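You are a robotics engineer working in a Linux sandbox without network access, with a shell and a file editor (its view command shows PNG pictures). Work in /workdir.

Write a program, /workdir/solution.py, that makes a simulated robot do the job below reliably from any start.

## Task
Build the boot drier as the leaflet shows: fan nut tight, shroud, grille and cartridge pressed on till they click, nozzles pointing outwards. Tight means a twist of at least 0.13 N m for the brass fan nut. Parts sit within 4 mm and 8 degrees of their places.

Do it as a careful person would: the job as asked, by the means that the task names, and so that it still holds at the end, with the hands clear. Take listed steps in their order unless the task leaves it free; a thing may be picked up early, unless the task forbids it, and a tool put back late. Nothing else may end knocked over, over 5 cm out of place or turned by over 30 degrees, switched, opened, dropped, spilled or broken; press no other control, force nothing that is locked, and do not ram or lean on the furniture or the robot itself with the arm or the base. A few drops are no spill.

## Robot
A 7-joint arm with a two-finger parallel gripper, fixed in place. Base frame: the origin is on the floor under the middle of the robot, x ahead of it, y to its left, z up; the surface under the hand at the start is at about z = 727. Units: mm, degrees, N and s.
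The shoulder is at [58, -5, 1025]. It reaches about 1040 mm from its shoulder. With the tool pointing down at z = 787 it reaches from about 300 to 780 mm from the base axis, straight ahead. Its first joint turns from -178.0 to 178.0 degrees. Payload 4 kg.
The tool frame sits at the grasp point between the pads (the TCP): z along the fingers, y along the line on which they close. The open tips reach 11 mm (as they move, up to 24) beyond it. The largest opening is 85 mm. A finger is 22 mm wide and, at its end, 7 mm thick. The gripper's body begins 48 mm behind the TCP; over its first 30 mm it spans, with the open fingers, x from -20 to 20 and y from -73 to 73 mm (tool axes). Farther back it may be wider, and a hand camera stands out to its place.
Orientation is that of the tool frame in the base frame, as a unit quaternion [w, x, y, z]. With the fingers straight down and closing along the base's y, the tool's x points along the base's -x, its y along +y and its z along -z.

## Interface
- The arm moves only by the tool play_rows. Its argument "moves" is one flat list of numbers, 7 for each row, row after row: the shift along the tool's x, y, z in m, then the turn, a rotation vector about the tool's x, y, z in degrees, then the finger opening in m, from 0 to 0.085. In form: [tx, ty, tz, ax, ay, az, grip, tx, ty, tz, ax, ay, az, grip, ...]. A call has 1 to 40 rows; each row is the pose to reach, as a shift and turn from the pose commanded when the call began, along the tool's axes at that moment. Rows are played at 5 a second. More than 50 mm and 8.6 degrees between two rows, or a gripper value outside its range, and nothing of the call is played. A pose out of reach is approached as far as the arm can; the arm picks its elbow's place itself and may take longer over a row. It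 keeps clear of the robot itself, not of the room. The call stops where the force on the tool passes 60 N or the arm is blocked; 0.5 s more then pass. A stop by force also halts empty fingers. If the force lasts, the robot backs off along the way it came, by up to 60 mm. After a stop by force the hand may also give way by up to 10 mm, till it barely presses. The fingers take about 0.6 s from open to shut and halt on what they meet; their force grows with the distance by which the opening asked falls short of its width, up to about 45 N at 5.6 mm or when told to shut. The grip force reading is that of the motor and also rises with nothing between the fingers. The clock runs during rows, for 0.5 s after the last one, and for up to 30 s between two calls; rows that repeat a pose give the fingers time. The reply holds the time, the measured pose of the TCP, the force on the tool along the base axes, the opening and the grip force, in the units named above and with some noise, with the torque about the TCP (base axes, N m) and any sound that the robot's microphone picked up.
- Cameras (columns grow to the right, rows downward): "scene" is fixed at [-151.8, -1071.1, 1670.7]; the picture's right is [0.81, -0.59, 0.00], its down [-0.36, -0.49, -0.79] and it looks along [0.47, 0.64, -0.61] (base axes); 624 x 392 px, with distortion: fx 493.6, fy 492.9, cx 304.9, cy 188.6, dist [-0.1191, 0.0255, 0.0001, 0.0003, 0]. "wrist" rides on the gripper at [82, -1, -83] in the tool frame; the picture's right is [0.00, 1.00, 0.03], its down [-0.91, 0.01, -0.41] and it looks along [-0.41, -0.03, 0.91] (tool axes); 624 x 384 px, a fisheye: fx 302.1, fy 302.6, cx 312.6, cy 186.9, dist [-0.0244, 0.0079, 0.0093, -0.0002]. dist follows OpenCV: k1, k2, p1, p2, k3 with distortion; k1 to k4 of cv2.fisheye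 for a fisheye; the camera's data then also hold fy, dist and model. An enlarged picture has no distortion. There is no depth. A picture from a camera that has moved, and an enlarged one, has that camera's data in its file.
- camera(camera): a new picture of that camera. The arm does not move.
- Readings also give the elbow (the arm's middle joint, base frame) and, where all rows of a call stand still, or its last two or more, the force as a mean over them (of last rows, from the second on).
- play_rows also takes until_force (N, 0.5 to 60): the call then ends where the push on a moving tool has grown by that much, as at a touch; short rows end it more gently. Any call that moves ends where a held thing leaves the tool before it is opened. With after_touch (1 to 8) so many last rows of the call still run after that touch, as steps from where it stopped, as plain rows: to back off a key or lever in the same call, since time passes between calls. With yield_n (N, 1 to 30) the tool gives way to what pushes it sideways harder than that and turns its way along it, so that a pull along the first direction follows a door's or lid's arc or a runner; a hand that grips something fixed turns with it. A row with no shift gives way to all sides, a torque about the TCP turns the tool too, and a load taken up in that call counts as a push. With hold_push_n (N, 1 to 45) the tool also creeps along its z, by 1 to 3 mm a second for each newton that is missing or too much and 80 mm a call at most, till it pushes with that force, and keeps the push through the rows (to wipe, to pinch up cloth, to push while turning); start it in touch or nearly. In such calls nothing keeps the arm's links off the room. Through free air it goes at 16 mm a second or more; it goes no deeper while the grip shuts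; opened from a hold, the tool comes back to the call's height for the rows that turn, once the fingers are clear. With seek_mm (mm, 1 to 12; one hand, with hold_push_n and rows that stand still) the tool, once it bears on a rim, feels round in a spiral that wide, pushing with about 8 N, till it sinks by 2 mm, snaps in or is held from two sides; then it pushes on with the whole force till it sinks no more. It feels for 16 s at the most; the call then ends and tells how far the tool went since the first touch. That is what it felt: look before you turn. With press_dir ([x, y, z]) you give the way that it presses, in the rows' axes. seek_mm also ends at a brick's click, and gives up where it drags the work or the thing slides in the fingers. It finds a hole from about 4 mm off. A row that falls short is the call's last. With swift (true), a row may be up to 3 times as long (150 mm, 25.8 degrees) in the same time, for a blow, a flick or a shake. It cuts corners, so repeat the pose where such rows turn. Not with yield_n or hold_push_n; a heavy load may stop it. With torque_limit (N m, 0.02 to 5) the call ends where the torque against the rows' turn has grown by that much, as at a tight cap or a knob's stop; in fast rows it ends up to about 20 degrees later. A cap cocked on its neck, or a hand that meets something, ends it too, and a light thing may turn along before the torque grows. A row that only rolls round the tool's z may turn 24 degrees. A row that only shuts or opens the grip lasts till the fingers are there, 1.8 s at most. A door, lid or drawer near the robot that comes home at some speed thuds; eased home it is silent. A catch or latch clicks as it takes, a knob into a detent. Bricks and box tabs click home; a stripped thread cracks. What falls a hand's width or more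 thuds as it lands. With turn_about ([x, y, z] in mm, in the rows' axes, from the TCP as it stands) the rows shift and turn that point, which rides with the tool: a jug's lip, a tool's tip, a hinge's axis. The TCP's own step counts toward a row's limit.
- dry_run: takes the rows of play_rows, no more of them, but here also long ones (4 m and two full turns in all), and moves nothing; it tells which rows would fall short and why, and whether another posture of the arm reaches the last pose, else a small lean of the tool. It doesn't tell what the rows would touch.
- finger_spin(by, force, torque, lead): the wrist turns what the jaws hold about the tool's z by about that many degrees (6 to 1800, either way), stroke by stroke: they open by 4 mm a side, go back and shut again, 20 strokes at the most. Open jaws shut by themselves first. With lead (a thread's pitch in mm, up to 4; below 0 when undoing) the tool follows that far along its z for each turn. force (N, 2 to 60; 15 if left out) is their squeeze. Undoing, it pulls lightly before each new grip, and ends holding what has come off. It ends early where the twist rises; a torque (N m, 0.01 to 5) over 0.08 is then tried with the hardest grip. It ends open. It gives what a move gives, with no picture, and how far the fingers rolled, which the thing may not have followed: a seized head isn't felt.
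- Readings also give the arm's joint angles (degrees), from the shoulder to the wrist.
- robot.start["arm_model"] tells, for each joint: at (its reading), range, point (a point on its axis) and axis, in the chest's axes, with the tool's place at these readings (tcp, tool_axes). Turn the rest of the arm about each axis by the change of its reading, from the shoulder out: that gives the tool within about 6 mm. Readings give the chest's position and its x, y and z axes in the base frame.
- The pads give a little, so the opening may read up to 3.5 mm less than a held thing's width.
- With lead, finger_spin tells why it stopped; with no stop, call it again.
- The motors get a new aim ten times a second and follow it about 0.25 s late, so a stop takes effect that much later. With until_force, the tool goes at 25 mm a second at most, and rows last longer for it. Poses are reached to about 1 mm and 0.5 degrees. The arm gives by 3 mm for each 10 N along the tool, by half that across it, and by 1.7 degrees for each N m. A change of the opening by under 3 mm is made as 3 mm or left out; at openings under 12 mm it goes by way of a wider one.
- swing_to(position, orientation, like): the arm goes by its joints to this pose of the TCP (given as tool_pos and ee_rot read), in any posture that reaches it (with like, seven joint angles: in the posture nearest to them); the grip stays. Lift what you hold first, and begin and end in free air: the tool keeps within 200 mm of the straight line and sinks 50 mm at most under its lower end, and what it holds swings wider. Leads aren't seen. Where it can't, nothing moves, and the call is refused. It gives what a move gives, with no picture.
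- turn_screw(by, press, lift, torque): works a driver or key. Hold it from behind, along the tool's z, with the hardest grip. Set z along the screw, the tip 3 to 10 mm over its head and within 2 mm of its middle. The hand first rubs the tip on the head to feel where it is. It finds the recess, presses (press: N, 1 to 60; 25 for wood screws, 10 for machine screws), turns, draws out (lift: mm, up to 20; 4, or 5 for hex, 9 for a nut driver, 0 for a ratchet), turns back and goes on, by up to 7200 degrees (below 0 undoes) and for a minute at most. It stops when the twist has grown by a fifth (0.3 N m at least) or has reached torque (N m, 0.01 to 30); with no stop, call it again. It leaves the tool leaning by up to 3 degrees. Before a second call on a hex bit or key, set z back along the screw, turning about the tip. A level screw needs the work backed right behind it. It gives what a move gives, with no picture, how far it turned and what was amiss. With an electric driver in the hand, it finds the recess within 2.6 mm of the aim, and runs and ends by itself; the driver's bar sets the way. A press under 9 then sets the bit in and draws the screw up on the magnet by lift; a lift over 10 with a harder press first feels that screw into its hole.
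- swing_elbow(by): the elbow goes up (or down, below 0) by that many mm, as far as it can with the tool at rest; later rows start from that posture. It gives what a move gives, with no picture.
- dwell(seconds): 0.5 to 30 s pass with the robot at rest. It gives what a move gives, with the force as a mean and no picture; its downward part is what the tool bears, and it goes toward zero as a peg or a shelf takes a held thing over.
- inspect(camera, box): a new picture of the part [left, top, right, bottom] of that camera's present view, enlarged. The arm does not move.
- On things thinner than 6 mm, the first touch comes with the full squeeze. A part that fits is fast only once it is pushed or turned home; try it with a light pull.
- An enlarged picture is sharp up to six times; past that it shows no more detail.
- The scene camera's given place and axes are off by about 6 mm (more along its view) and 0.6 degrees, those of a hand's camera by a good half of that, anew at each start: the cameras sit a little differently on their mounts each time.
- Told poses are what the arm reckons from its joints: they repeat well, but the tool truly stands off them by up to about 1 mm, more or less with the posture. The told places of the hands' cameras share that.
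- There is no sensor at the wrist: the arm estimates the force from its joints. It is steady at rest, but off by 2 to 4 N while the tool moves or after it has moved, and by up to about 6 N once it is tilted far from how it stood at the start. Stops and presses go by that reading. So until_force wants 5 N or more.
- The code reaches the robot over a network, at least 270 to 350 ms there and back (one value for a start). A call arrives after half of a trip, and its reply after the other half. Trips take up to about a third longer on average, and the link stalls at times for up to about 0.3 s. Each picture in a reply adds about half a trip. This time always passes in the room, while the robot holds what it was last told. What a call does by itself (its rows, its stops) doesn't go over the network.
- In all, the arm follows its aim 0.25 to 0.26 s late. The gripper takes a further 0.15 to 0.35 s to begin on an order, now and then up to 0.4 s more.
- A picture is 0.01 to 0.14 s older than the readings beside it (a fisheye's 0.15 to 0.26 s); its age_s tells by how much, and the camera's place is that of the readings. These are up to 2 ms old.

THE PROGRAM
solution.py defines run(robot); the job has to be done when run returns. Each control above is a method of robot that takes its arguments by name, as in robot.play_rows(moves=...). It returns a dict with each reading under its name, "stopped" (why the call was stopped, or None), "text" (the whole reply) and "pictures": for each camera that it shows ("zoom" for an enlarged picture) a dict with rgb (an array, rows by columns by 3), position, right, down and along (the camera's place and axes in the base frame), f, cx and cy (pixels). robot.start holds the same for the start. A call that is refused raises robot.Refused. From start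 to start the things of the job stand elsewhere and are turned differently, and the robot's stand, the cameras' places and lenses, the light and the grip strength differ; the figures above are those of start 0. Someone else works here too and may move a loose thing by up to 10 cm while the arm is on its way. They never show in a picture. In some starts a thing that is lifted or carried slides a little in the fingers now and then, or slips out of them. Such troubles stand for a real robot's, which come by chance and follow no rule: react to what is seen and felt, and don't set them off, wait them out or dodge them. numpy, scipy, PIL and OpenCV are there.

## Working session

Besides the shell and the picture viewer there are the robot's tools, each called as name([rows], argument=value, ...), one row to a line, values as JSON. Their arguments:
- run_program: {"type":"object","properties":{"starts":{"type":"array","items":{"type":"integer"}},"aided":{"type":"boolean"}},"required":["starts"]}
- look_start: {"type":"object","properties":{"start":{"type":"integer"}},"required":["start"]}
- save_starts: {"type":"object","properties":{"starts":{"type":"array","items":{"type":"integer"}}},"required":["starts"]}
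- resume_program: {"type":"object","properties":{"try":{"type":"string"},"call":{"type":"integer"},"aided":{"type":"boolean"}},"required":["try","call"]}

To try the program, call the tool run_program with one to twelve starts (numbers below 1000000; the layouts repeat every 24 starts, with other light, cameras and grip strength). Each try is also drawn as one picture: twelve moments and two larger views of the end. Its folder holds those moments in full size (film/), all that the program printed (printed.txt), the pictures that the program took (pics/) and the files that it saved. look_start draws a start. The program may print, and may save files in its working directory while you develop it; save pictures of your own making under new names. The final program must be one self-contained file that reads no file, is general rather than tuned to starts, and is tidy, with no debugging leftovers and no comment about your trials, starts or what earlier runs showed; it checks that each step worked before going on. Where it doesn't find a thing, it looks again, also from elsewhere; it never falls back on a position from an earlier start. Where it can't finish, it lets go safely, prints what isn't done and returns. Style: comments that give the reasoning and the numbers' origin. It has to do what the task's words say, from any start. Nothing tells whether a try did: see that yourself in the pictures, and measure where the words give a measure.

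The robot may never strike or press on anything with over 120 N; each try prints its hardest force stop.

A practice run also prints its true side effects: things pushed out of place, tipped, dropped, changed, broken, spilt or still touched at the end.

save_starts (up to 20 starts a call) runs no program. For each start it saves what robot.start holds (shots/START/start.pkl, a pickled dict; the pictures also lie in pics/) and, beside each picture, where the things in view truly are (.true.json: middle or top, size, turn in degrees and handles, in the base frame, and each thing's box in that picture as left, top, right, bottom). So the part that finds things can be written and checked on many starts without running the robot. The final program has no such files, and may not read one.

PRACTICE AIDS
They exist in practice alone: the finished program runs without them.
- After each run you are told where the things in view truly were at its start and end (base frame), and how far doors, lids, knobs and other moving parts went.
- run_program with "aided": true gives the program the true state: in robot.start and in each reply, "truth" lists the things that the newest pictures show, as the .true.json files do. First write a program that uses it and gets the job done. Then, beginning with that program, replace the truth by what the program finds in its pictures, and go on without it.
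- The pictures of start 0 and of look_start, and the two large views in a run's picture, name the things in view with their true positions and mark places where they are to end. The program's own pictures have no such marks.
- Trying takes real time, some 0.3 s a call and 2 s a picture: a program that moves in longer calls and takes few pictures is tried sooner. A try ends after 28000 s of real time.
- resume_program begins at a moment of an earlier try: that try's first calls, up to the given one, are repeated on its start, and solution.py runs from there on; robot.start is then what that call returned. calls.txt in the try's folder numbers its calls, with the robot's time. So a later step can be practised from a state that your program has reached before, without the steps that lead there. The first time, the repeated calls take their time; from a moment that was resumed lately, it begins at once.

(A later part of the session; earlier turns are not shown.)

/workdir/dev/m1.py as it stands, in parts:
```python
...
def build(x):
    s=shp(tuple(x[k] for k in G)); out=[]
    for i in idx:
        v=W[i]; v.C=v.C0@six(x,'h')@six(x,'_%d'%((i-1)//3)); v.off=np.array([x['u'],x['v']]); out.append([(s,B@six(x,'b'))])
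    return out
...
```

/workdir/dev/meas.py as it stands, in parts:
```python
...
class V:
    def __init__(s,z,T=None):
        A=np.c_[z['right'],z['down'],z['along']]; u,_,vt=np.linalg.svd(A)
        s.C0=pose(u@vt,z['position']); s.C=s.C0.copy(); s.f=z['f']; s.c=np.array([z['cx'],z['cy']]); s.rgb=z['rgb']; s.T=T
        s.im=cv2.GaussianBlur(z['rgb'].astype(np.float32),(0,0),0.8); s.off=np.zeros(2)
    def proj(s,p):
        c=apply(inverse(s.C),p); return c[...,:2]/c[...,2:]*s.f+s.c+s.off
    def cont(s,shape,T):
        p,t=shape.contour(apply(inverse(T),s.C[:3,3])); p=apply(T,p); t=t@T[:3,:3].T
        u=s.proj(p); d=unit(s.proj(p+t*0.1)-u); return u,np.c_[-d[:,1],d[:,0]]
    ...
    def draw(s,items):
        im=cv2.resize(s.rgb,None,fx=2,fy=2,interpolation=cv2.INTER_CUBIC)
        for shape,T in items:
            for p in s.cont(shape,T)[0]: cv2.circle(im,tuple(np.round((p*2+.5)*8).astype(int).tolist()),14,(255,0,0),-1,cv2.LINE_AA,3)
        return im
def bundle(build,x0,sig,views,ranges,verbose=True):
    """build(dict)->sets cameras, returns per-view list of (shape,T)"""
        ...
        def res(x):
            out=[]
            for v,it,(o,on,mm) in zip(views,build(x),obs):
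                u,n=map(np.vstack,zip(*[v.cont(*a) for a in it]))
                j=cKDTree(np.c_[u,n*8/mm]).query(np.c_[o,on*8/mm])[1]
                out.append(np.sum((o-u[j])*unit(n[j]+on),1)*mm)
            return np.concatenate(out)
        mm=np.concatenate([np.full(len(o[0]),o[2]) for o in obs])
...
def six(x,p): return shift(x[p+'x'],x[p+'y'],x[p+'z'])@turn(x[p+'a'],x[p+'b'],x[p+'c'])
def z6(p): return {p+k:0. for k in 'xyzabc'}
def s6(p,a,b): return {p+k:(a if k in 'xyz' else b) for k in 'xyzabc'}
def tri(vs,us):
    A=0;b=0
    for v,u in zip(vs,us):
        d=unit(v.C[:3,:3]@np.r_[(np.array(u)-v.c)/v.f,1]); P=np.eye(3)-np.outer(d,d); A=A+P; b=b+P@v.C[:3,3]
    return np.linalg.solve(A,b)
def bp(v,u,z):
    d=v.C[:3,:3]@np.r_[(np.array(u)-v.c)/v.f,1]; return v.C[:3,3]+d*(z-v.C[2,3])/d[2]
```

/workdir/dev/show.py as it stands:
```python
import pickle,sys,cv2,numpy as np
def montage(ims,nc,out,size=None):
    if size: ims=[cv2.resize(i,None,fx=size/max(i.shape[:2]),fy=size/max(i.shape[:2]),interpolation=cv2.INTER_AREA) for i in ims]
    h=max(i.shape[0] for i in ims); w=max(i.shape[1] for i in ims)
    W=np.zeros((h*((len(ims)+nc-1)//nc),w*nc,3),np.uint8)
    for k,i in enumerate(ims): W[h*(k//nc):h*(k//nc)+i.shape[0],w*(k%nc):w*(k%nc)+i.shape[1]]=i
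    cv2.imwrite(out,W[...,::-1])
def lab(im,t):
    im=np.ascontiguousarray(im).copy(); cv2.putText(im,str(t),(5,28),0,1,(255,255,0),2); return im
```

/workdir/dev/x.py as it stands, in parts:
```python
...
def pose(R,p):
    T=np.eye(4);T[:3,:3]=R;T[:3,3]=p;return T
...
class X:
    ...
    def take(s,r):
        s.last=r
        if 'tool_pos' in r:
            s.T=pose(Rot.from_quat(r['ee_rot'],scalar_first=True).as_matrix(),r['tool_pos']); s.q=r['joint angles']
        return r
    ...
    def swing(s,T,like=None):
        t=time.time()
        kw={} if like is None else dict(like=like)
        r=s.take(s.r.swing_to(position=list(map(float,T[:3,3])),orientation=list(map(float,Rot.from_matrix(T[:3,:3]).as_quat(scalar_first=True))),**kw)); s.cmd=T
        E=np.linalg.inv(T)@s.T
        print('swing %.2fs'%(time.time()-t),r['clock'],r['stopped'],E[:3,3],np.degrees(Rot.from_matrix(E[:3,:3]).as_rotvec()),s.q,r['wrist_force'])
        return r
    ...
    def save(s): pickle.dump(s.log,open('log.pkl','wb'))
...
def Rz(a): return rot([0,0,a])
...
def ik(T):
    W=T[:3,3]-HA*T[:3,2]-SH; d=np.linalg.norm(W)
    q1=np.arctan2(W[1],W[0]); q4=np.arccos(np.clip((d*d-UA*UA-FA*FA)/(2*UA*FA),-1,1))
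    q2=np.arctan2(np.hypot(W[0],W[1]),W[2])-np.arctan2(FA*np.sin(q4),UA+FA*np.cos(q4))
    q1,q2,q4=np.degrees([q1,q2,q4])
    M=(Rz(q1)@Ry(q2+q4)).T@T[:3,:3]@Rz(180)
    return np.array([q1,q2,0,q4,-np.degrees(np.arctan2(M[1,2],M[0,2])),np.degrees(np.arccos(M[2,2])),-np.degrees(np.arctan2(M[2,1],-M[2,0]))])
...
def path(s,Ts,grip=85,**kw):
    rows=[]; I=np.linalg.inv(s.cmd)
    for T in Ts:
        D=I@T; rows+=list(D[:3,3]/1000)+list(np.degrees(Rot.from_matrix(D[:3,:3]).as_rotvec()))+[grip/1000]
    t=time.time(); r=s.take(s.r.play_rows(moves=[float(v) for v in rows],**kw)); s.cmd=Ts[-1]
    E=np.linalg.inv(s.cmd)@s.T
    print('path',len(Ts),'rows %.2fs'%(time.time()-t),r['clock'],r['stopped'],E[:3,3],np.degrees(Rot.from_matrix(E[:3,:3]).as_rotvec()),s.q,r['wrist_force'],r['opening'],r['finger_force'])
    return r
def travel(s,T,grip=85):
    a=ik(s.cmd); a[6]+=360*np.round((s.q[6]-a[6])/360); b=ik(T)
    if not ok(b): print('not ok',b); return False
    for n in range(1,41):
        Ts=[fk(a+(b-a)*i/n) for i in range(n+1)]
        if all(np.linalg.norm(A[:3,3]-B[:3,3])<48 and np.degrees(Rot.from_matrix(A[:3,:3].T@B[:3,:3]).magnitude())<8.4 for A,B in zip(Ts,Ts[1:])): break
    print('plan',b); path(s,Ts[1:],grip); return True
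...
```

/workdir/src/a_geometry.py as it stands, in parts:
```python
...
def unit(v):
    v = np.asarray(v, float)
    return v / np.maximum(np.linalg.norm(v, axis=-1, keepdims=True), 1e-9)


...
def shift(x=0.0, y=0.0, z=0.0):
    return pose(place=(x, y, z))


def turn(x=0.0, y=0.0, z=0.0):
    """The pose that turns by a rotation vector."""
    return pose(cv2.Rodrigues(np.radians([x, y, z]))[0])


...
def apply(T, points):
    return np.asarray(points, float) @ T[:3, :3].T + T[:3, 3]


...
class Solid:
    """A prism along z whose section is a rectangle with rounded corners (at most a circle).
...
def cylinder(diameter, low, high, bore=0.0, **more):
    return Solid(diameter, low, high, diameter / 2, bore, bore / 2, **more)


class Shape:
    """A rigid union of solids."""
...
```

View /workdir/v/a.png

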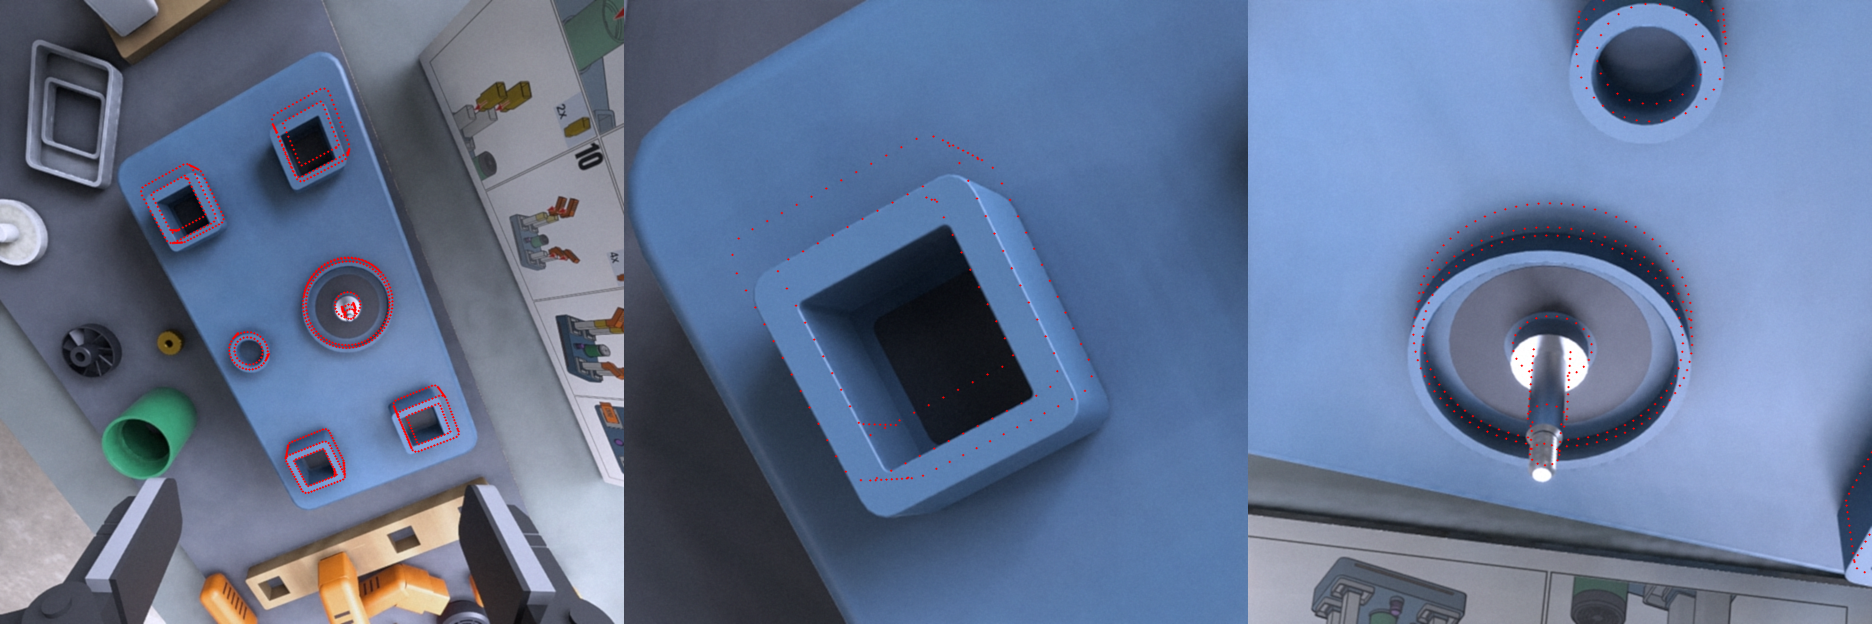

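```bash
cd /workdir/dev; sed -i "s/'hz':4.5/'hz':0.5,'hy':-4.5/; s/\[1.5,1.5,1.2,1,1,1,.6,.5\]/[2.5,2,2,1.5,1.5,1.2,1,1,1,.6,.5]/" m1.py; time python3 m1.py | sed 's/np.float64//g'
```

```text
n 7179 med 0.171
sx=102.85(0.15), sy=44.50(0.07), so=37.47(0.06), si=25.91(0.05), sz=72.63(0.89), top=52.05(0.90), fy=26.04(0.05), ro=62.45(0.11), ri=60.40(0.13), rz=58.75(0.90), cy=-51.55(0.08), co=29.64(0.06), ci=21.12(0.07), cz=62.86(0.90), cold=17.19(0.15), colz=59.64(0.92), shd=8.48(0.12), shz=87.42(0.92), tip=96.12(0.91), td=4.12(0.13), hx=0.54(0.30), hy=-3.03(0.48), hz=-1.79(0.93), ha=-0.09(0.04), hb=0.08(0.05), hc=0.02(0.11), bx=0.27(0.20), by=-0.17(0.23), bz=0.04(0.30), ba=-0.07(0.05), bb=0.03(0.04), bc=-0.13(0.12), u=-0.38(0.05), v=-0.43(0.06)
{'_0x': (0.12), '_0y': (0.31), '_0z': (0.33), '_1x': (0.17), '_1y': (-0.01), '_1z': (-0.15), '_2x': (0.29), '_2y': (0.09), '_2z': (-0.18), '_3x': (-0.37), '_3y': (0.13), '_3z': (0.13), '_4x': (-0.23), '_4y': (-0.14), '_4z': (-0.19), '_5x': (0.04), '_5y': (-0.35), '_5z': (0.0)}
real	0m52.525s
user	0m52.028s
sys	0m0.433s
```

```bash
cd /workdir/dev; sed -i "s/^G=dict.*/G=dict(sx=103,sy=44.5,so=38,si=26.2,sz=72,top=52,fy=26,ro=64.6,ri=58.6,rz=60,cy=-52,co=29.6,ci=21,cz=66,cold=18,colz=61,shd=8,shz=87,tip=96,td=6)/; s/'hz':0.5,'hy':-4.5/'hz':0,'hy':-3,'hx':0.5/; s/\[2.5,2,2,1.5,1.5,1.2,1,1,1,.6,.5\]/[1.5,1.5,1.5,1.2,1.2,1,1,1,.6,.5]/" m1.py; time python3 m1.py | sed 's/np.float64//g'
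```

```text
n 8063 med 0.111
sx=102.90(0.17), sy=44.55(0.08), so=37.48(0.06), si=25.91(0.06), sz=74.29(0.89), top=53.73(0.90), fy=27.56(0.05), ro=65.27(0.11), ri=59.55(0.10), rz=60.65(0.89), cy=-51.56(0.09), co=29.65(0.07), ci=21.14(0.07), cz=64.53(0.90), cold=17.83(0.07), colz=59.75(0.90), shd=7.85(0.06), shz=84.35(0.91), tip=94.74(0.91), td=6.00(0.09), hx=0.11(0.39), hy=-2.44(0.45), hz=-3.27(0.95), ha=-0.10(0.01), hb=0.16(0.08), hc=-0.03(0.15), bx=0.37(0.21), by=-0.34(0.23), bz=-0.02(0.30), ba=-0.04(0.04), bb=0.01(0.04), bc=-0.10(0.16), u=-0.37(0.05), v=-0.45(0.05)
{'_0x': (0.09), '_0y': (0.2), '_0z': (0.17), '_1x': (-0.03), '_1y': (-0.08), '_1z': (-0.12), '_2x': (0.18), '_2y': (0.13), '_2z': (-0.28), '_3x': (-0.17), '_3y': (0.02), '_3z': (-0.05), '_4x': (-0.08), '_4y': (-0.2), '_4z': (0.03), '_5x': (-0.0), '_5y': (-0.06), '_5z': (0.15)}
real	0m45.749s
user	0m46.323s
sys	0m0.363s
```

```bash
cd /workdir/dev; cat >> meas.py <<'EOF'
def energy(build,x,views):
    tot=0;cnt=0
    for v,it in zip(views,build(x)):
        u,n=map(np.vstack,zip(*[v.cont(*a) for a in it])); h,w=v.im.shape[:2]
        ok=(u>3).all(1)&(u<[w-4,h-4]).all(1); u,n=u[ok],n[ok]
        if not len(u): continue
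        g=np.stack([u-n*1.2,u+n*1.2],1).astype(np.float32); p=cv2.remap(v.im,g[...,0],g[...,1],cv2.INTER_LINEAR)
        tot+=np.sqrt(np.linalg.norm(p[:,0]-p[:,1],axis=1)).sum(); cnt+=len(u)
    return tot/cnt
def scan(build,x,views,keys,R=3,st=0.25):
    x=dict(x)
    for k in keys:
        ds=np.arange(-R,R+1e-6,st); e=[energy(build,{**x,k:x[k]+d},views) for d in ds]; x[k]+=ds[np.argmax(e)]
    print('scan',', '.join('%s=%.2f'%(k,x[k]) for k in keys))
    return x
EOF
sed -i "s/^x=bundle.*/x=pickle.load(open('m1.pkl','rb')); x=scan(build,x,[W[i] for i in idx],['top','rz','cz','colz','shz','tip','sy']); x=bundle(build,x,sig,[W[i] for i in idx],[1,1,1,.6,.5,.4,.4])/" m1.py;  time python3 m1.py | sed 's/np.float64//g'
```

```text
scan top=53.73, rz=60.65, cz=64.53, colz=59.75, shz=84.35, tip=94.74, sy=44.55
n 8017 med 0.109
sx=102.94(0.16), sy=44.58(0.07), so=37.51(0.06), si=25.89(0.05), sz=74.26(0.89), top=53.71(0.90), fy=27.57(0.05), ro=65.31(0.10), ri=59.58(0.10), rz=60.61(0.89), cy=-51.58(0.08), co=29.66(0.06), ci=21.14(0.07), cz=64.49(0.90), cold=17.84(0.07), colz=59.70(0.90), shd=7.85(0.06), shz=84.32(0.91), tip=94.76(0.91), td=6.03(0.10), hx=0.08(0.24), hy=-2.38(0.45), hz=-3.39(0.93), ha=-0.09(0.02), hb=0.17(0.03), hc=-0.05(0.08), bx=0.38(0.20), by=-0.34(0.23), bz=-0.02(0.30), ba=-0.05(0.04), bb=0.01(0.03), bc=-0.07(0.08), u=-0.36(0.05), v=-0.45(0.05)
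{'_0x': (0.08), '_0y': (0.21), '_0z': (0.15), '_1x': (-0.03), '_1y': (-0.08), '_1z': (-0.12), '_2x': (0.19), '_2y': (0.14), '_2z': (-0.29), '_3x': (-0.17), '_3y': (0.02), '_3z': (-0.03), '_4x': (-0.08), '_4y': (-0.21), '_4z': (0.01), '_5x': (-0.01), '_5y': (-0.07), '_5z': (0.19)}
real	0m45.588s
user	0m46.130s
sys	0m0.222s
```

```bash
cd /workdir/dev; python3 - <<'EOF'
s=open('meas.py').read()
s=s.replace("s.f=z['f'];","s.f=z['f']; s.k=np.ones(2);").replace("c[...,:2]/c[...,2:]*s.f+s.c+s.off","c[...,:2]/c[...,2:]*s.f*s.k+s.c+s.off")
s=s.replace("np.sum((o-u[j])*unit(n[j]+on),1)*mm)","np.sum((o-u[j])*unit(n[j]+on),1)*mm)\n            bundle.per=[np.round(np.median(np.abs(a)),2) for a in out]")
open('meas.py','w').write(s)
s=open('m1.py').read()
s=s.replace("v.off=np.array([x['u'],x['v']]);","v.off=np.array([x['u'],x['v']]); v.k=1+np.array([x['kf']+x['ka'],x['kf']-x['ka']])/100;")
import re
s=re.sub(r"x=pickle.load\(open\('m1.pkl'.*","x=pickle.load(open('m1.pkl','rb')); x.update(kf=-1,ka=0,sx=104,sy=45,fy=28,cy=-52,ro=66,ri=60.2,so=38,si=26.2); sig.update(sx=0,sy=0,kf=2,ka=1,hz=5); x=bundle(build,x,sig,[W[i] for i in idx],[1,1,.6,.5,.4,.4]); print(bundle.per)",s)
open('m1.py','w').write(s)
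EOF
time python3 m1.py | sed 's/np.float64//g'
```

```text
n 8037 med 0.111
so=37.89(0.02), si=26.16(0.04), sz=74.37(0.82), top=53.56(0.82), fy=27.88(0.03), ro=66.00(0.04), ri=60.20(0.04), rz=60.52(0.82), cy=-52.10(0.03), co=29.97(0.05), ci=21.36(0.07), cz=64.49(0.82), cold=18.02(0.06), colz=59.61(0.82), shd=7.93(0.06), shz=84.54(0.84), tip=95.05(0.85), td=6.10(0.10), hx=0.09(0.26), hy=-1.69(0.47), hz=-5.88(0.87), ha=-0.05(0.03), hb=0.16(0.04), hc=-0.02(0.09), bx=0.38(0.08), by=-0.36(0.10), bz=-0.02(0.29), ba=-0.03(0.04), bb=0.01(0.03), bc=-0.10(0.09), u=-0.38(0.05), v=-0.47(0.05), kf=-0.23(0.18), ka=0.02(0.02)
[(0.11), (0.02), (0.04), (0.18), (0.04), (0.05), (0.18), (0.03), (0.07), (0.19), (0.03), (0.04), (0.35), (0.03), (0.06), (0.22), (0.04), (0.09)]
{'_0x': (0.08), '_0y': (0.29), '_0z': (0.03), '_1x': (-0.04), '_1y': (-0.09), '_1z': (-0.06), '_2x': (0.18), '_2y': (0.11), '_2z': (-0.28), '_3x': (-0.16), '_3y': (0.03), '_3z': (0.05), '_4x': (-0.06), '_4y': (-0.23), '_4z': (0.09), '_5x': (-0.01), '_5y': (-0.06), '_5z': (0.05)}
real	0m27.904s
user	0m28.355s
sys	0m0.257s
```

```bash
cd /workdir/dev; cat > m2.py <<'EOF'
from meas import *
import functools
L=pickle.load(open('/workdir/runs/006_start0/log.pkl','rb')); W=[V(l[3],l[1]) for l in L]
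h=pickle.load(open('m1.pkl','rb')); h['hz']=-6.5; h['hy']=-1.6
for v in W: v.C0=v.C0@six(h,'h'); v.C=v.C0.copy(); v.off=np.array([-.4,-.47])
def job(name,idx,G,mk,T0,scans,fixed=(),rng=[1.5,1.5,1,1,.6,.5,.4],ps=(2,1)):
    @functools.lru_cache(4)
    def shp(t): return Shape(mk(dict(zip(G,t))),2)
    def build(x):
        s=shp(tuple(x[k] for k in G))
        for i in idx: W[i].C=W[i].C0@six(x,'_%d'%i)
        return [[(s,T0@six(x,'P'))] for i in idx]
    x={**G,**z6('P')}; sig={'*':3,**s6('P',*ps)}
    for k in fixed: sig[k]=0
    for i in idx: x.update(z6('_%d'%i)); sig.update(s6('_%d'%i,.3,0))
    vs=[W[i] for i in idx]; print('==',name)
    for sc in scans: x=scan(build,x,vs,sc)
    x=bundle(build,x,sig,vs,rng); it=build(x)
    return [v.draw(it[0]) for v in vs]
def px(i,u):
    k=i-19; return (np.array(u)-[270*(k%7),270*(k//7)])*624/270
def tr(*a): return tri([W[i] for i,u in a],[px(i,u) for i,u in a])
if __name__=='__main__':
  print('rotor hub',tr((19,(136,169)),(21,(675,174)),(22,(944,144))),'rim',tr((19,(138,145)),(21,(676,149)),(22,(944,146))))
  print('shroud',tr((23,(1209,191)),(25,(1760,178)),(24,(1476,169))))
  print('filter knob',tr((26,(127,447)),(28,(686,436)),(29,(954,418))),'rim',tr((26,(128,422)),(28,(685,411)),(29,(955,418))))
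  print('nut',tr((30,(1168,428)),(32,(1801,433)),(33,(158,725))))
  print('dish',tr((34,(408,686)),(36,(947,688)),(37,(1214,686))),tr((34,(405,685)),(36,(945,686)),(37,(1214,686))))
  print('cart',bp(W[45],px(45,(1463,935)),752),bp(W[45],px(45,(1543,985)),752),'grille',bp(W[46],px(46,(1766,982)),760))
EOF
python3 m2.py
```

```text
rotor hub [ 409.11 -133.2   765.87] rim [ 408.85 -133.15  751.76]
shroud [ 427.79 -218.62  805.55]
filter knob [417.06 -21.66 762.08] rim [416.66 -21.39 747.12]
nut [ 476.53 -161.83  751.24]
dish [515.47  14.92 746.68] [515.6   14.99 745.45]
cart [ 427.68 -589.06  752.  ] [ 441.65 -561.78  752.  ] grille [ 575.67 -585.96  760.  ]
```

```bash
cd /workdir/dev; cat > m3.py <<'EOF'
from m2 import *
F=('Pz','Pa','Pb','Pc'); out=[]
out+=job('rotor',[19,20,21,22],dict(d=48,di=45,h=12,hd=17,hh=26,bore=8.5),lambda g:[cylinder(g['d'],0,g['h'],g['di'],rims='TBSt'),cylinder(g['hd'],0,g['hh'],g['bore'],rims='Tt')],shift(409,-133.2,739.3),[['h','hh','hd','di']],F)[:1]
out+=job('shroud',[23,24,25],dict(d=59,di=53,h=66,lz=50,li=48),lambda g:[cylinder(g['d'],0,g['h'],g['di'],rims='TBSt'),cylinder(g['d']-2,g['lz']-2,g['lz'],g['li'],rims='t')],shift(427.8,-218.6,739.3),[['d','di','h','Px','Py','d','di','lz','li','lz','li']],F)[1:2]
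out+=job('filter',[26,27,28,29],dict(d=50,di=43,h=8,kd=14,kh=22,kt=12),lambda g:[cylinder(g['d'],0,g['h'],g['di'],rims='TBSt'),cylinder(g['kd'],g['h'],g['kh']-1,rims='S'),cylinder(g['kt'],g['h'],g['kh'],rims='T')],shift(416.7,-21.5,739.3),[['d','di','h','kh','kt']],F)[:1]
out+=job('nut',[30,31,32,33],dict(d=17,di=6,h=11),lambda g:[cylinder(g['d'],0,g['h'],g['di'],rims='TBSt')],shift(476.5,-161.8,739.3),[['d','di','h']],F)[2:3]
out+=job('dish',[34,35,36,37],dict(l=84,w=58,h=16,li=78,wi=52,o=44,i=39,hi=8),lambda g:[Solid((g['l'],g['w']),g['h']-.1,g['h'],6,rims='T'),Solid((g['li'],g['wi']),g['h']-.1,g['h'],3,rims='T'),Solid(g['o'],g['hi']-.1,g['hi'],5,g['i'],2.5,rims='Tt')],shift(516,15,739.3)@turn(z=-136),[['hi','o','i','hi','li','wi']],F[:3])[:1]
out+=job('white',[42,43],dict(o=32,i=26.2,h=116,s=25.4,sh=20),lambda g:[Solid(g['o'],g['sh'],g['h'],2,g['i'],.5,rims='TtSB'),Solid(g['s'],0,g['sh'],1,rims='SB')],shift(759,21,727.3)@turn(z=178),[],F[:3])[:1]
out+=job('yellow',[38,39,40,41],dict(o=32,i=26.2,h=72,s=25.4,sh=20,si=20,r=2,r2=1.5),lambda g:[Solid(g['o'],g['sh'],g['h'],g['r'],g['i'],.5,rims='TtSB'),Solid(g['s'],0,g['sh'],g['r2'],g['si'],.5,rims='SBb')],shift(550,351,743)@turn(z=87)@turn(y=-90)@shift(z=-36),[['Pz','sh']],())[:1]
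montage(out,4,'/workdir/v/a.png',450)
EOF
time python3 m3.py
```

```text
== rotor
scan h=15.00, hh=27.25, hd=17.25, di=45.25
n 901 med 0.029
d=47.96(0.05), di=45.39(0.05), h=14.12(0.12), hd=18.00(0.06), hh=25.55(0.14), bore=8.61(0.14), Px=-0.01(0.15), Py=0.04(0.16)
== shroud
scan d=58.00, di=52.75, h=68.75, Px=0.00, Py=0.00, d=58.00, di=52.75, lz=46.25, li=44.50, lz=46.25, li=44.50
n 955 med 0.029
d=57.95(0.05), di=52.91(0.06), h=68.59(0.15), lz=47.54(0.24), li=43.80(0.16), Px=0.16(0.18), Py=0.04(0.18)
== filter
scan d=50.75, di=43.50, h=10.00, kh=24.00, kt=12.00
n 876 med 0.024
d=50.70(0.05), di=43.92(0.05), h=8.95(0.13), kd=14.04(0.10), kh=23.03(0.17), kt=11.98(0.07), Px=-0.01(0.15), Py=-0.11(0.16)
== nut
scan d=20.00, di=7.00, h=12.25
n 260 med 0.084
d=20.04(0.07), di=7.67(0.10), h=12.82(0.22), Px=0.10(0.16), Py=0.10(0.16)
== dish
scan hi=10.50, o=44.50, i=39.25, hi=10.50, li=77.25, wi=52.00
n 1691 med 0.039
l=83.62(0.11), w=57.76(0.08), h=16.44(0.36), li=77.83(0.11), wi=52.06(0.08), o=44.62(0.06), i=39.41(0.07), hi=10.49(0.36), Px=0.38(0.15), Py=0.23(0.15), Pc=-0.39(0.04)
== white
n 626 med 0.057
o=31.36(0.05), i=26.73(0.10), h=116.58(0.20), s=24.93(0.19), sh=20.54(0.30), Px=0.36(0.27), Py=-0.06(0.22), Pc=0.31(0.13)
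== yellow
scan Pz=-1.50, sh=23.00
n 342 med 0.122
o=31.99(0.14), i=24.08(0.36), h=72.92(0.13), s=25.35(0.20), sh=23.76(0.24), si=20.73(0.44), r=1.59(0.23), r2=2.62(0.17), Px=0.58(0.38), Py=-0.70(0.22), Pz=-2.27(0.18), Pa=-0.81(0.15), Pb=-0.02(0.22), Pc=0.13(0.37)
real	0m10.366s
user	0m10.073s
sys	0m0.283s
```

View /workdir/v/a.png

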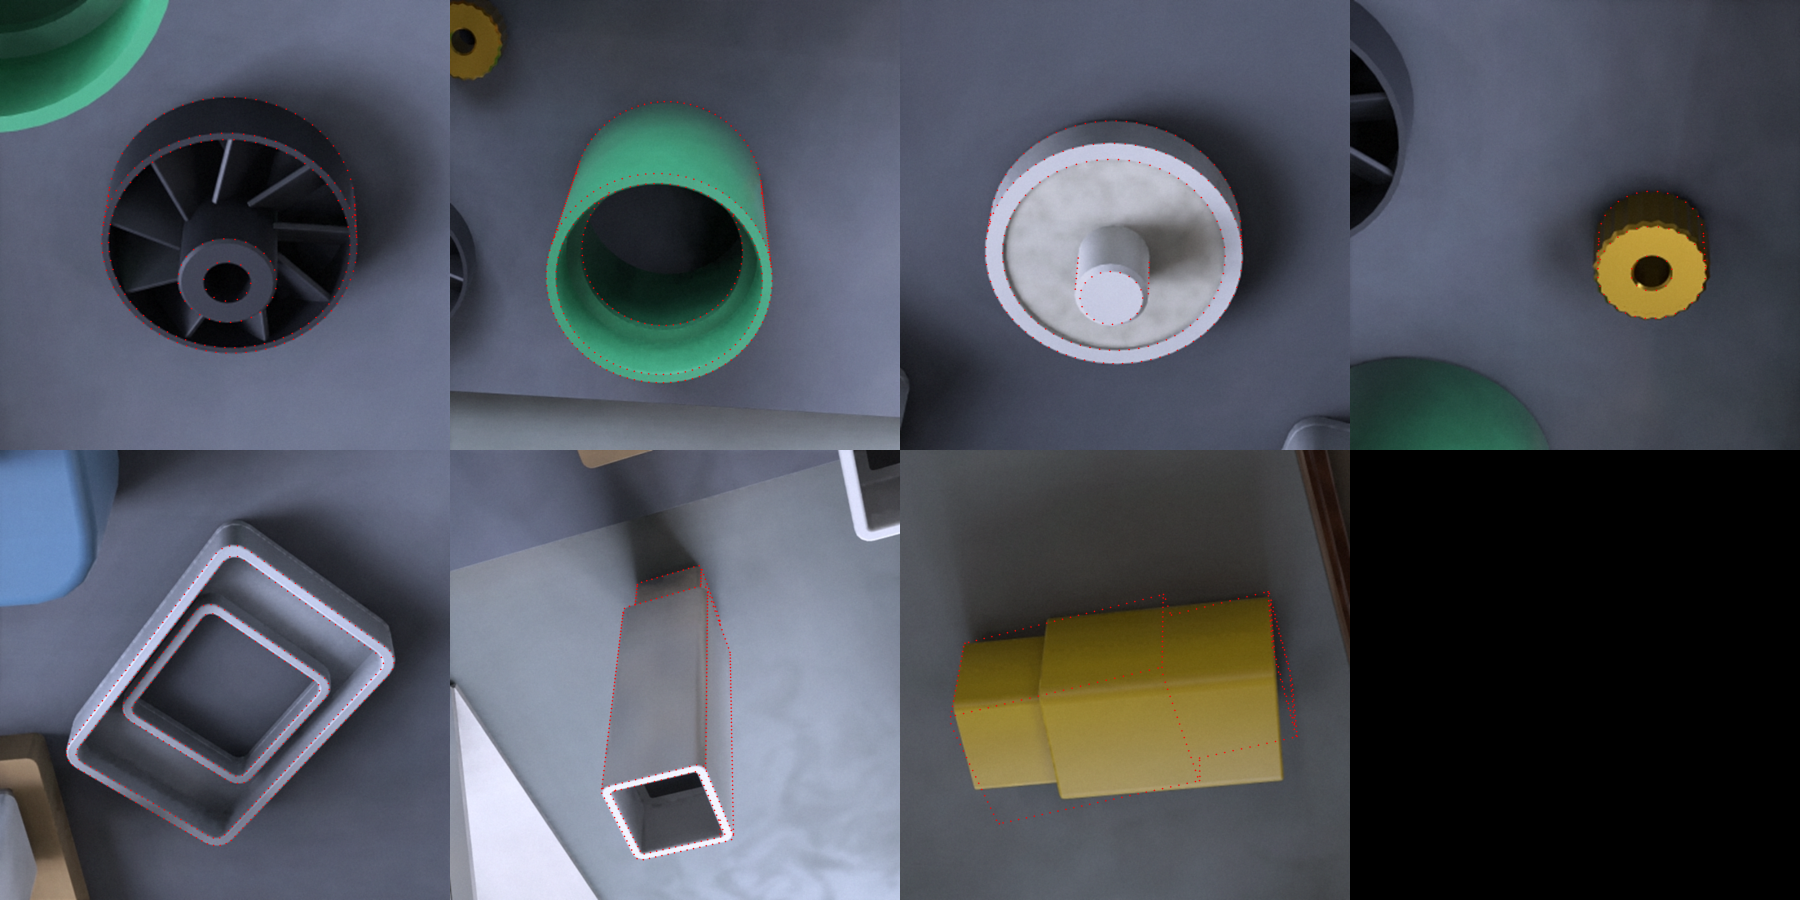

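```bash
cd /workdir/dev; cat > m4.py <<'EOF'
from m2 import *
import json
from PIL import Image
def load(f):
    z=json.load(open(f+'.json')); z['rgb']=np.array(Image.open(f+'.png').convert('RGB')); return V(z)
S=load('/workdir/runs/004_start0/pics/006_zoom'); 
g0=np.array([575.67,-585.96,760.]); S.off=np.array([(1385-873)/1.4,197/1.4])-S.proj(g0); print(S.off)
S.c=S.c+S.off; S.off=np.zeros(2); W.append(S)
def rect(v,T,x0,x1,y0,y1,k=4):
    X,Y=np.meshgrid(np.arange(x0,x1,1/k),np.arange(y1,y0,-1/k)); u=v.proj(apply(T,np.dstack([X,Y,0*X]))).astype(np.float32)
    im=cv2.remap(v.rgb,u[...,0],u[...,1],cv2.INTER_CUBIC)
    for a in range(x0,x1,10):
        for b in range(y0,y1,10): cv2.circle(im,(int((a-x0)*k),int((y1-b)*k)),4 if a==b==0 else 1,(0,0,255),-1)
    return im
if __name__=='__main__':
    F=('Pz','Pa','Pb','Pc'); out=[]
    job('yellow',[38,39,40,41],dict(o=32,i=26.2,h=72,s=25,sh=20,si=20,r=2,r2=1.5),lambda g:[Solid(g['o'],g['sh'],g['h'],g['r'],g['i'],.5,rims='TtSB'),Solid(g['s'],0,g['sh'],g['r2'],g['si'],.5,rims='SBb')],shift(550,351,743)@turn(z=87)@turn(y=90)@shift(z=-36),[['Pz','sh']],())
    N=shift(519,-508,772.5)@turn(z=-138)
    out=[rect(v,N,-70,70,-70,70) for v in (S,W[44])]+[rect(S,shift(480,-585,751),-70,70,-70,70)]
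    out+=[W[45].rgb[30:590,30:590],W[46].rgb[30:590,30:590],rect(W[0+10],shift(560,-430,755),-200,200,-200,200,1.4)]
    montage(out,3,'/workdir/v/a.png')
EOF
time python3 m4.py
```

```text
[19.87 -9.01]
== yellow
scan Pz=-1.00, sh=19.75
n 310 med 0.161
o=31.74(0.16), i=24.26(0.50), h=71.24(0.13), s=25.01(0.30), sh=19.60(0.11), si=20.49(0.30), r=2.06(0.41), r2=2.50(0.16), Px=0.02(0.37), Py=0.67(0.21), Pz=-0.79(0.17), Pa=0.97(0.15), Pb=0.08(0.20), Pc=-0.10(0.38)
real	0m2.509s
user	0m2.372s
sys	0m0.285s
```

View /workdir/v/a.png

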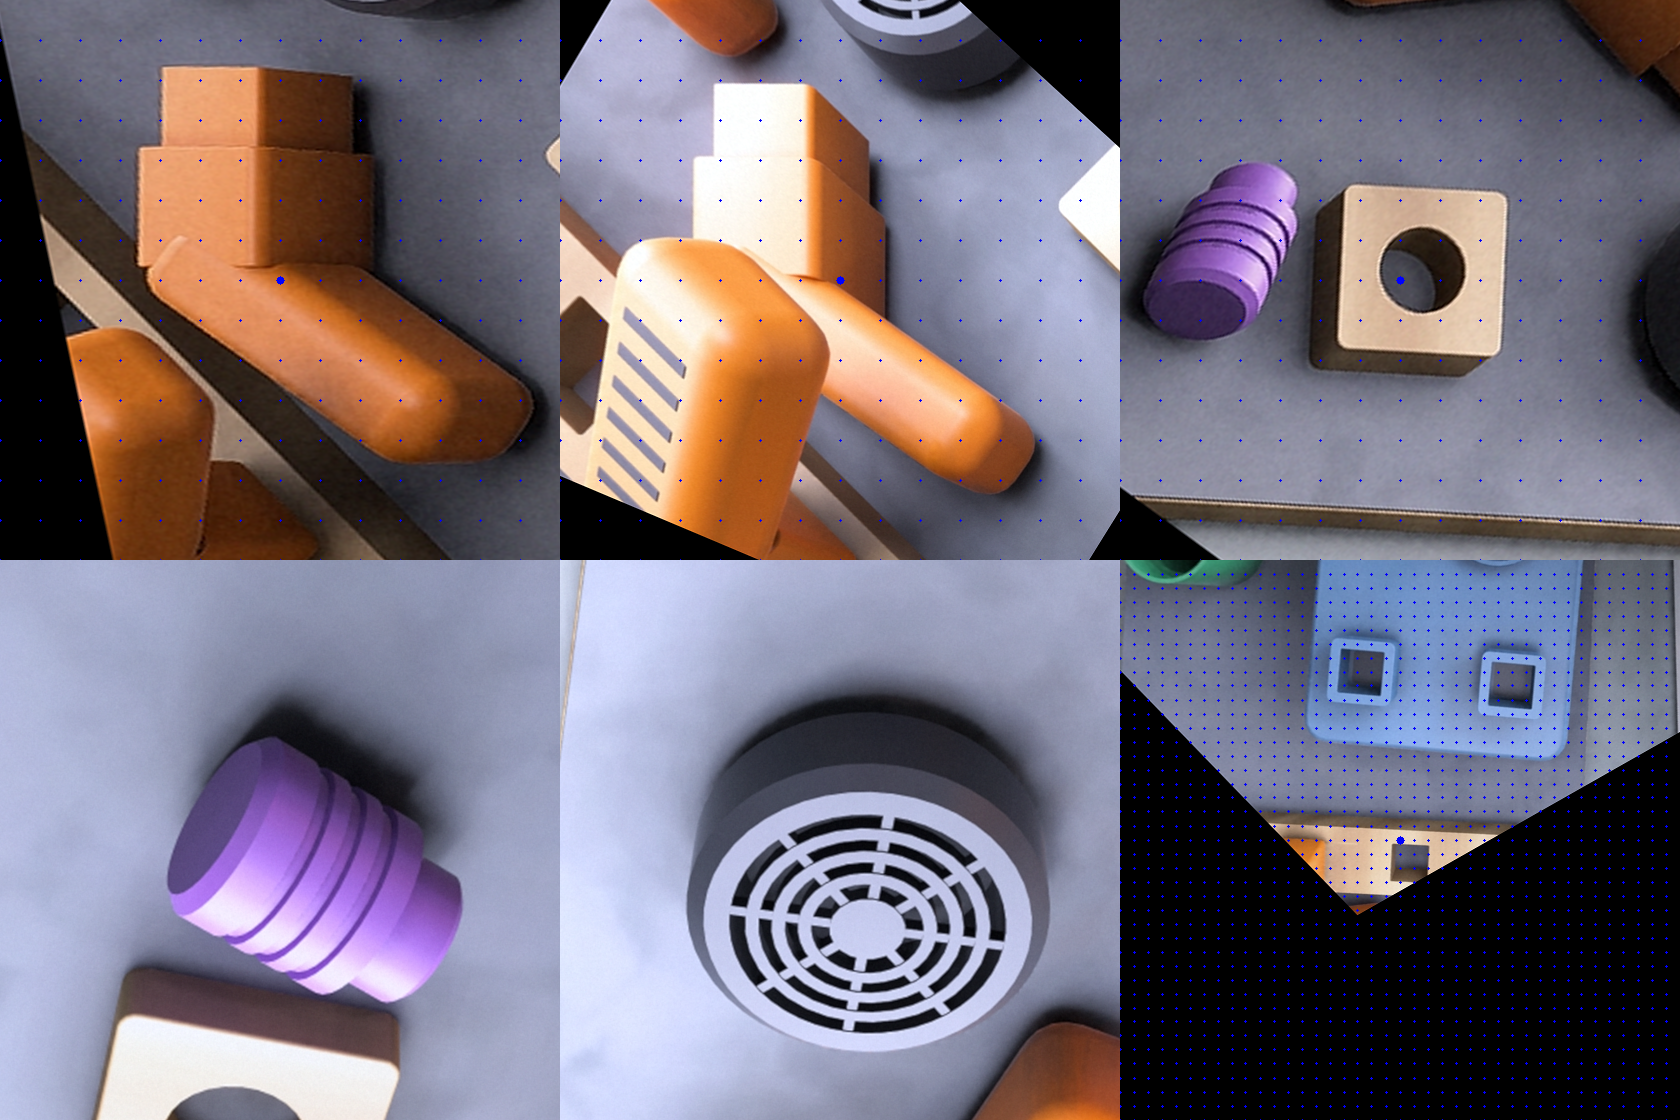

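```bash
cd /workdir
cat > solution.py <<'EOF'
import sys; sys.path.insert(0,'/workdir/dev')
from x import *
import io, contextlib
def aim(x,eye,p,yaw):
    along=np.array(p,float)-eye; along/=np.linalg.norm(along)
    up=np.array([np.cos(np.radians(yaw)),np.sin(np.radians(yaw)),0]); right=np.cross(along,up); right/=np.linalg.norm(right)
    return pose(np.c_[right,np.cross(along,right),along],eye)@np.linalg.inv(x.cam)
def wide(x,tag,f=450,up=0.1):
    w=x.w; K=np.array([[w['f'],0,w['cx']],[0,w['fy'],w['cy']],[0,0,1]]); h=312/f
    u=cv2.fisheye.distortPoints(np.array([[[-h,-h-up],[h,h-up]]]),K,np.array(w['dist']))[0]
    box=[int(u[0,0]),int(max(0,u[0,1])),int(u[1,0]),int(min(384,u[1,1]))]
    r=x.r.inspect(camera='wrist',box=box); z=r['pictures']['zoom']; z['truth']=r.get('truth'); print(box,z['f'],z['cx'],z['cy'])
    x.log.append((tag,x.T.copy(),x.cmd.copy(),z))
def run(robot):
 x=X(robot)
 with contextlib.redirect_stdout(open('out.txt','w')):
  try:
    pickle.dump(robot.start,open('start.pkl','wb'))
    st=[(560,-430),(660,-220),(520,0),(660,200),(560,380)]
    if x.T[1,3]>0: st=st[::-1]
    for i,(a,b) in enumerate(st):
        T=aim(x,[a,b,1240],[570,b*.95,735],0)
        if i==0: x.swing(T,like=list(map(float,ik(T))))
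        else: x.travel(T)
        x.take(robot.dwell(seconds=0.5)); wide(x,'survey')
    B=np.array([t for t in robot.start['truth'] if 'base' in t['name']][0]['centre'])
    az=np.degrees(np.arctan2(B[1],B[0])); R=Rz(az)
    for e,yaw in (((-130,0,380),0),((-150,110,370),115),((-150,-110,370),-115)):
        if x.travel(aim(x,B+R@np.array(e),B,az+yaw)):
            x.take(robot.dwell(seconds=0.5)); wide(x,'cal',750,0)
  finally: x.save()
EOF
```

```text
(no output)
```

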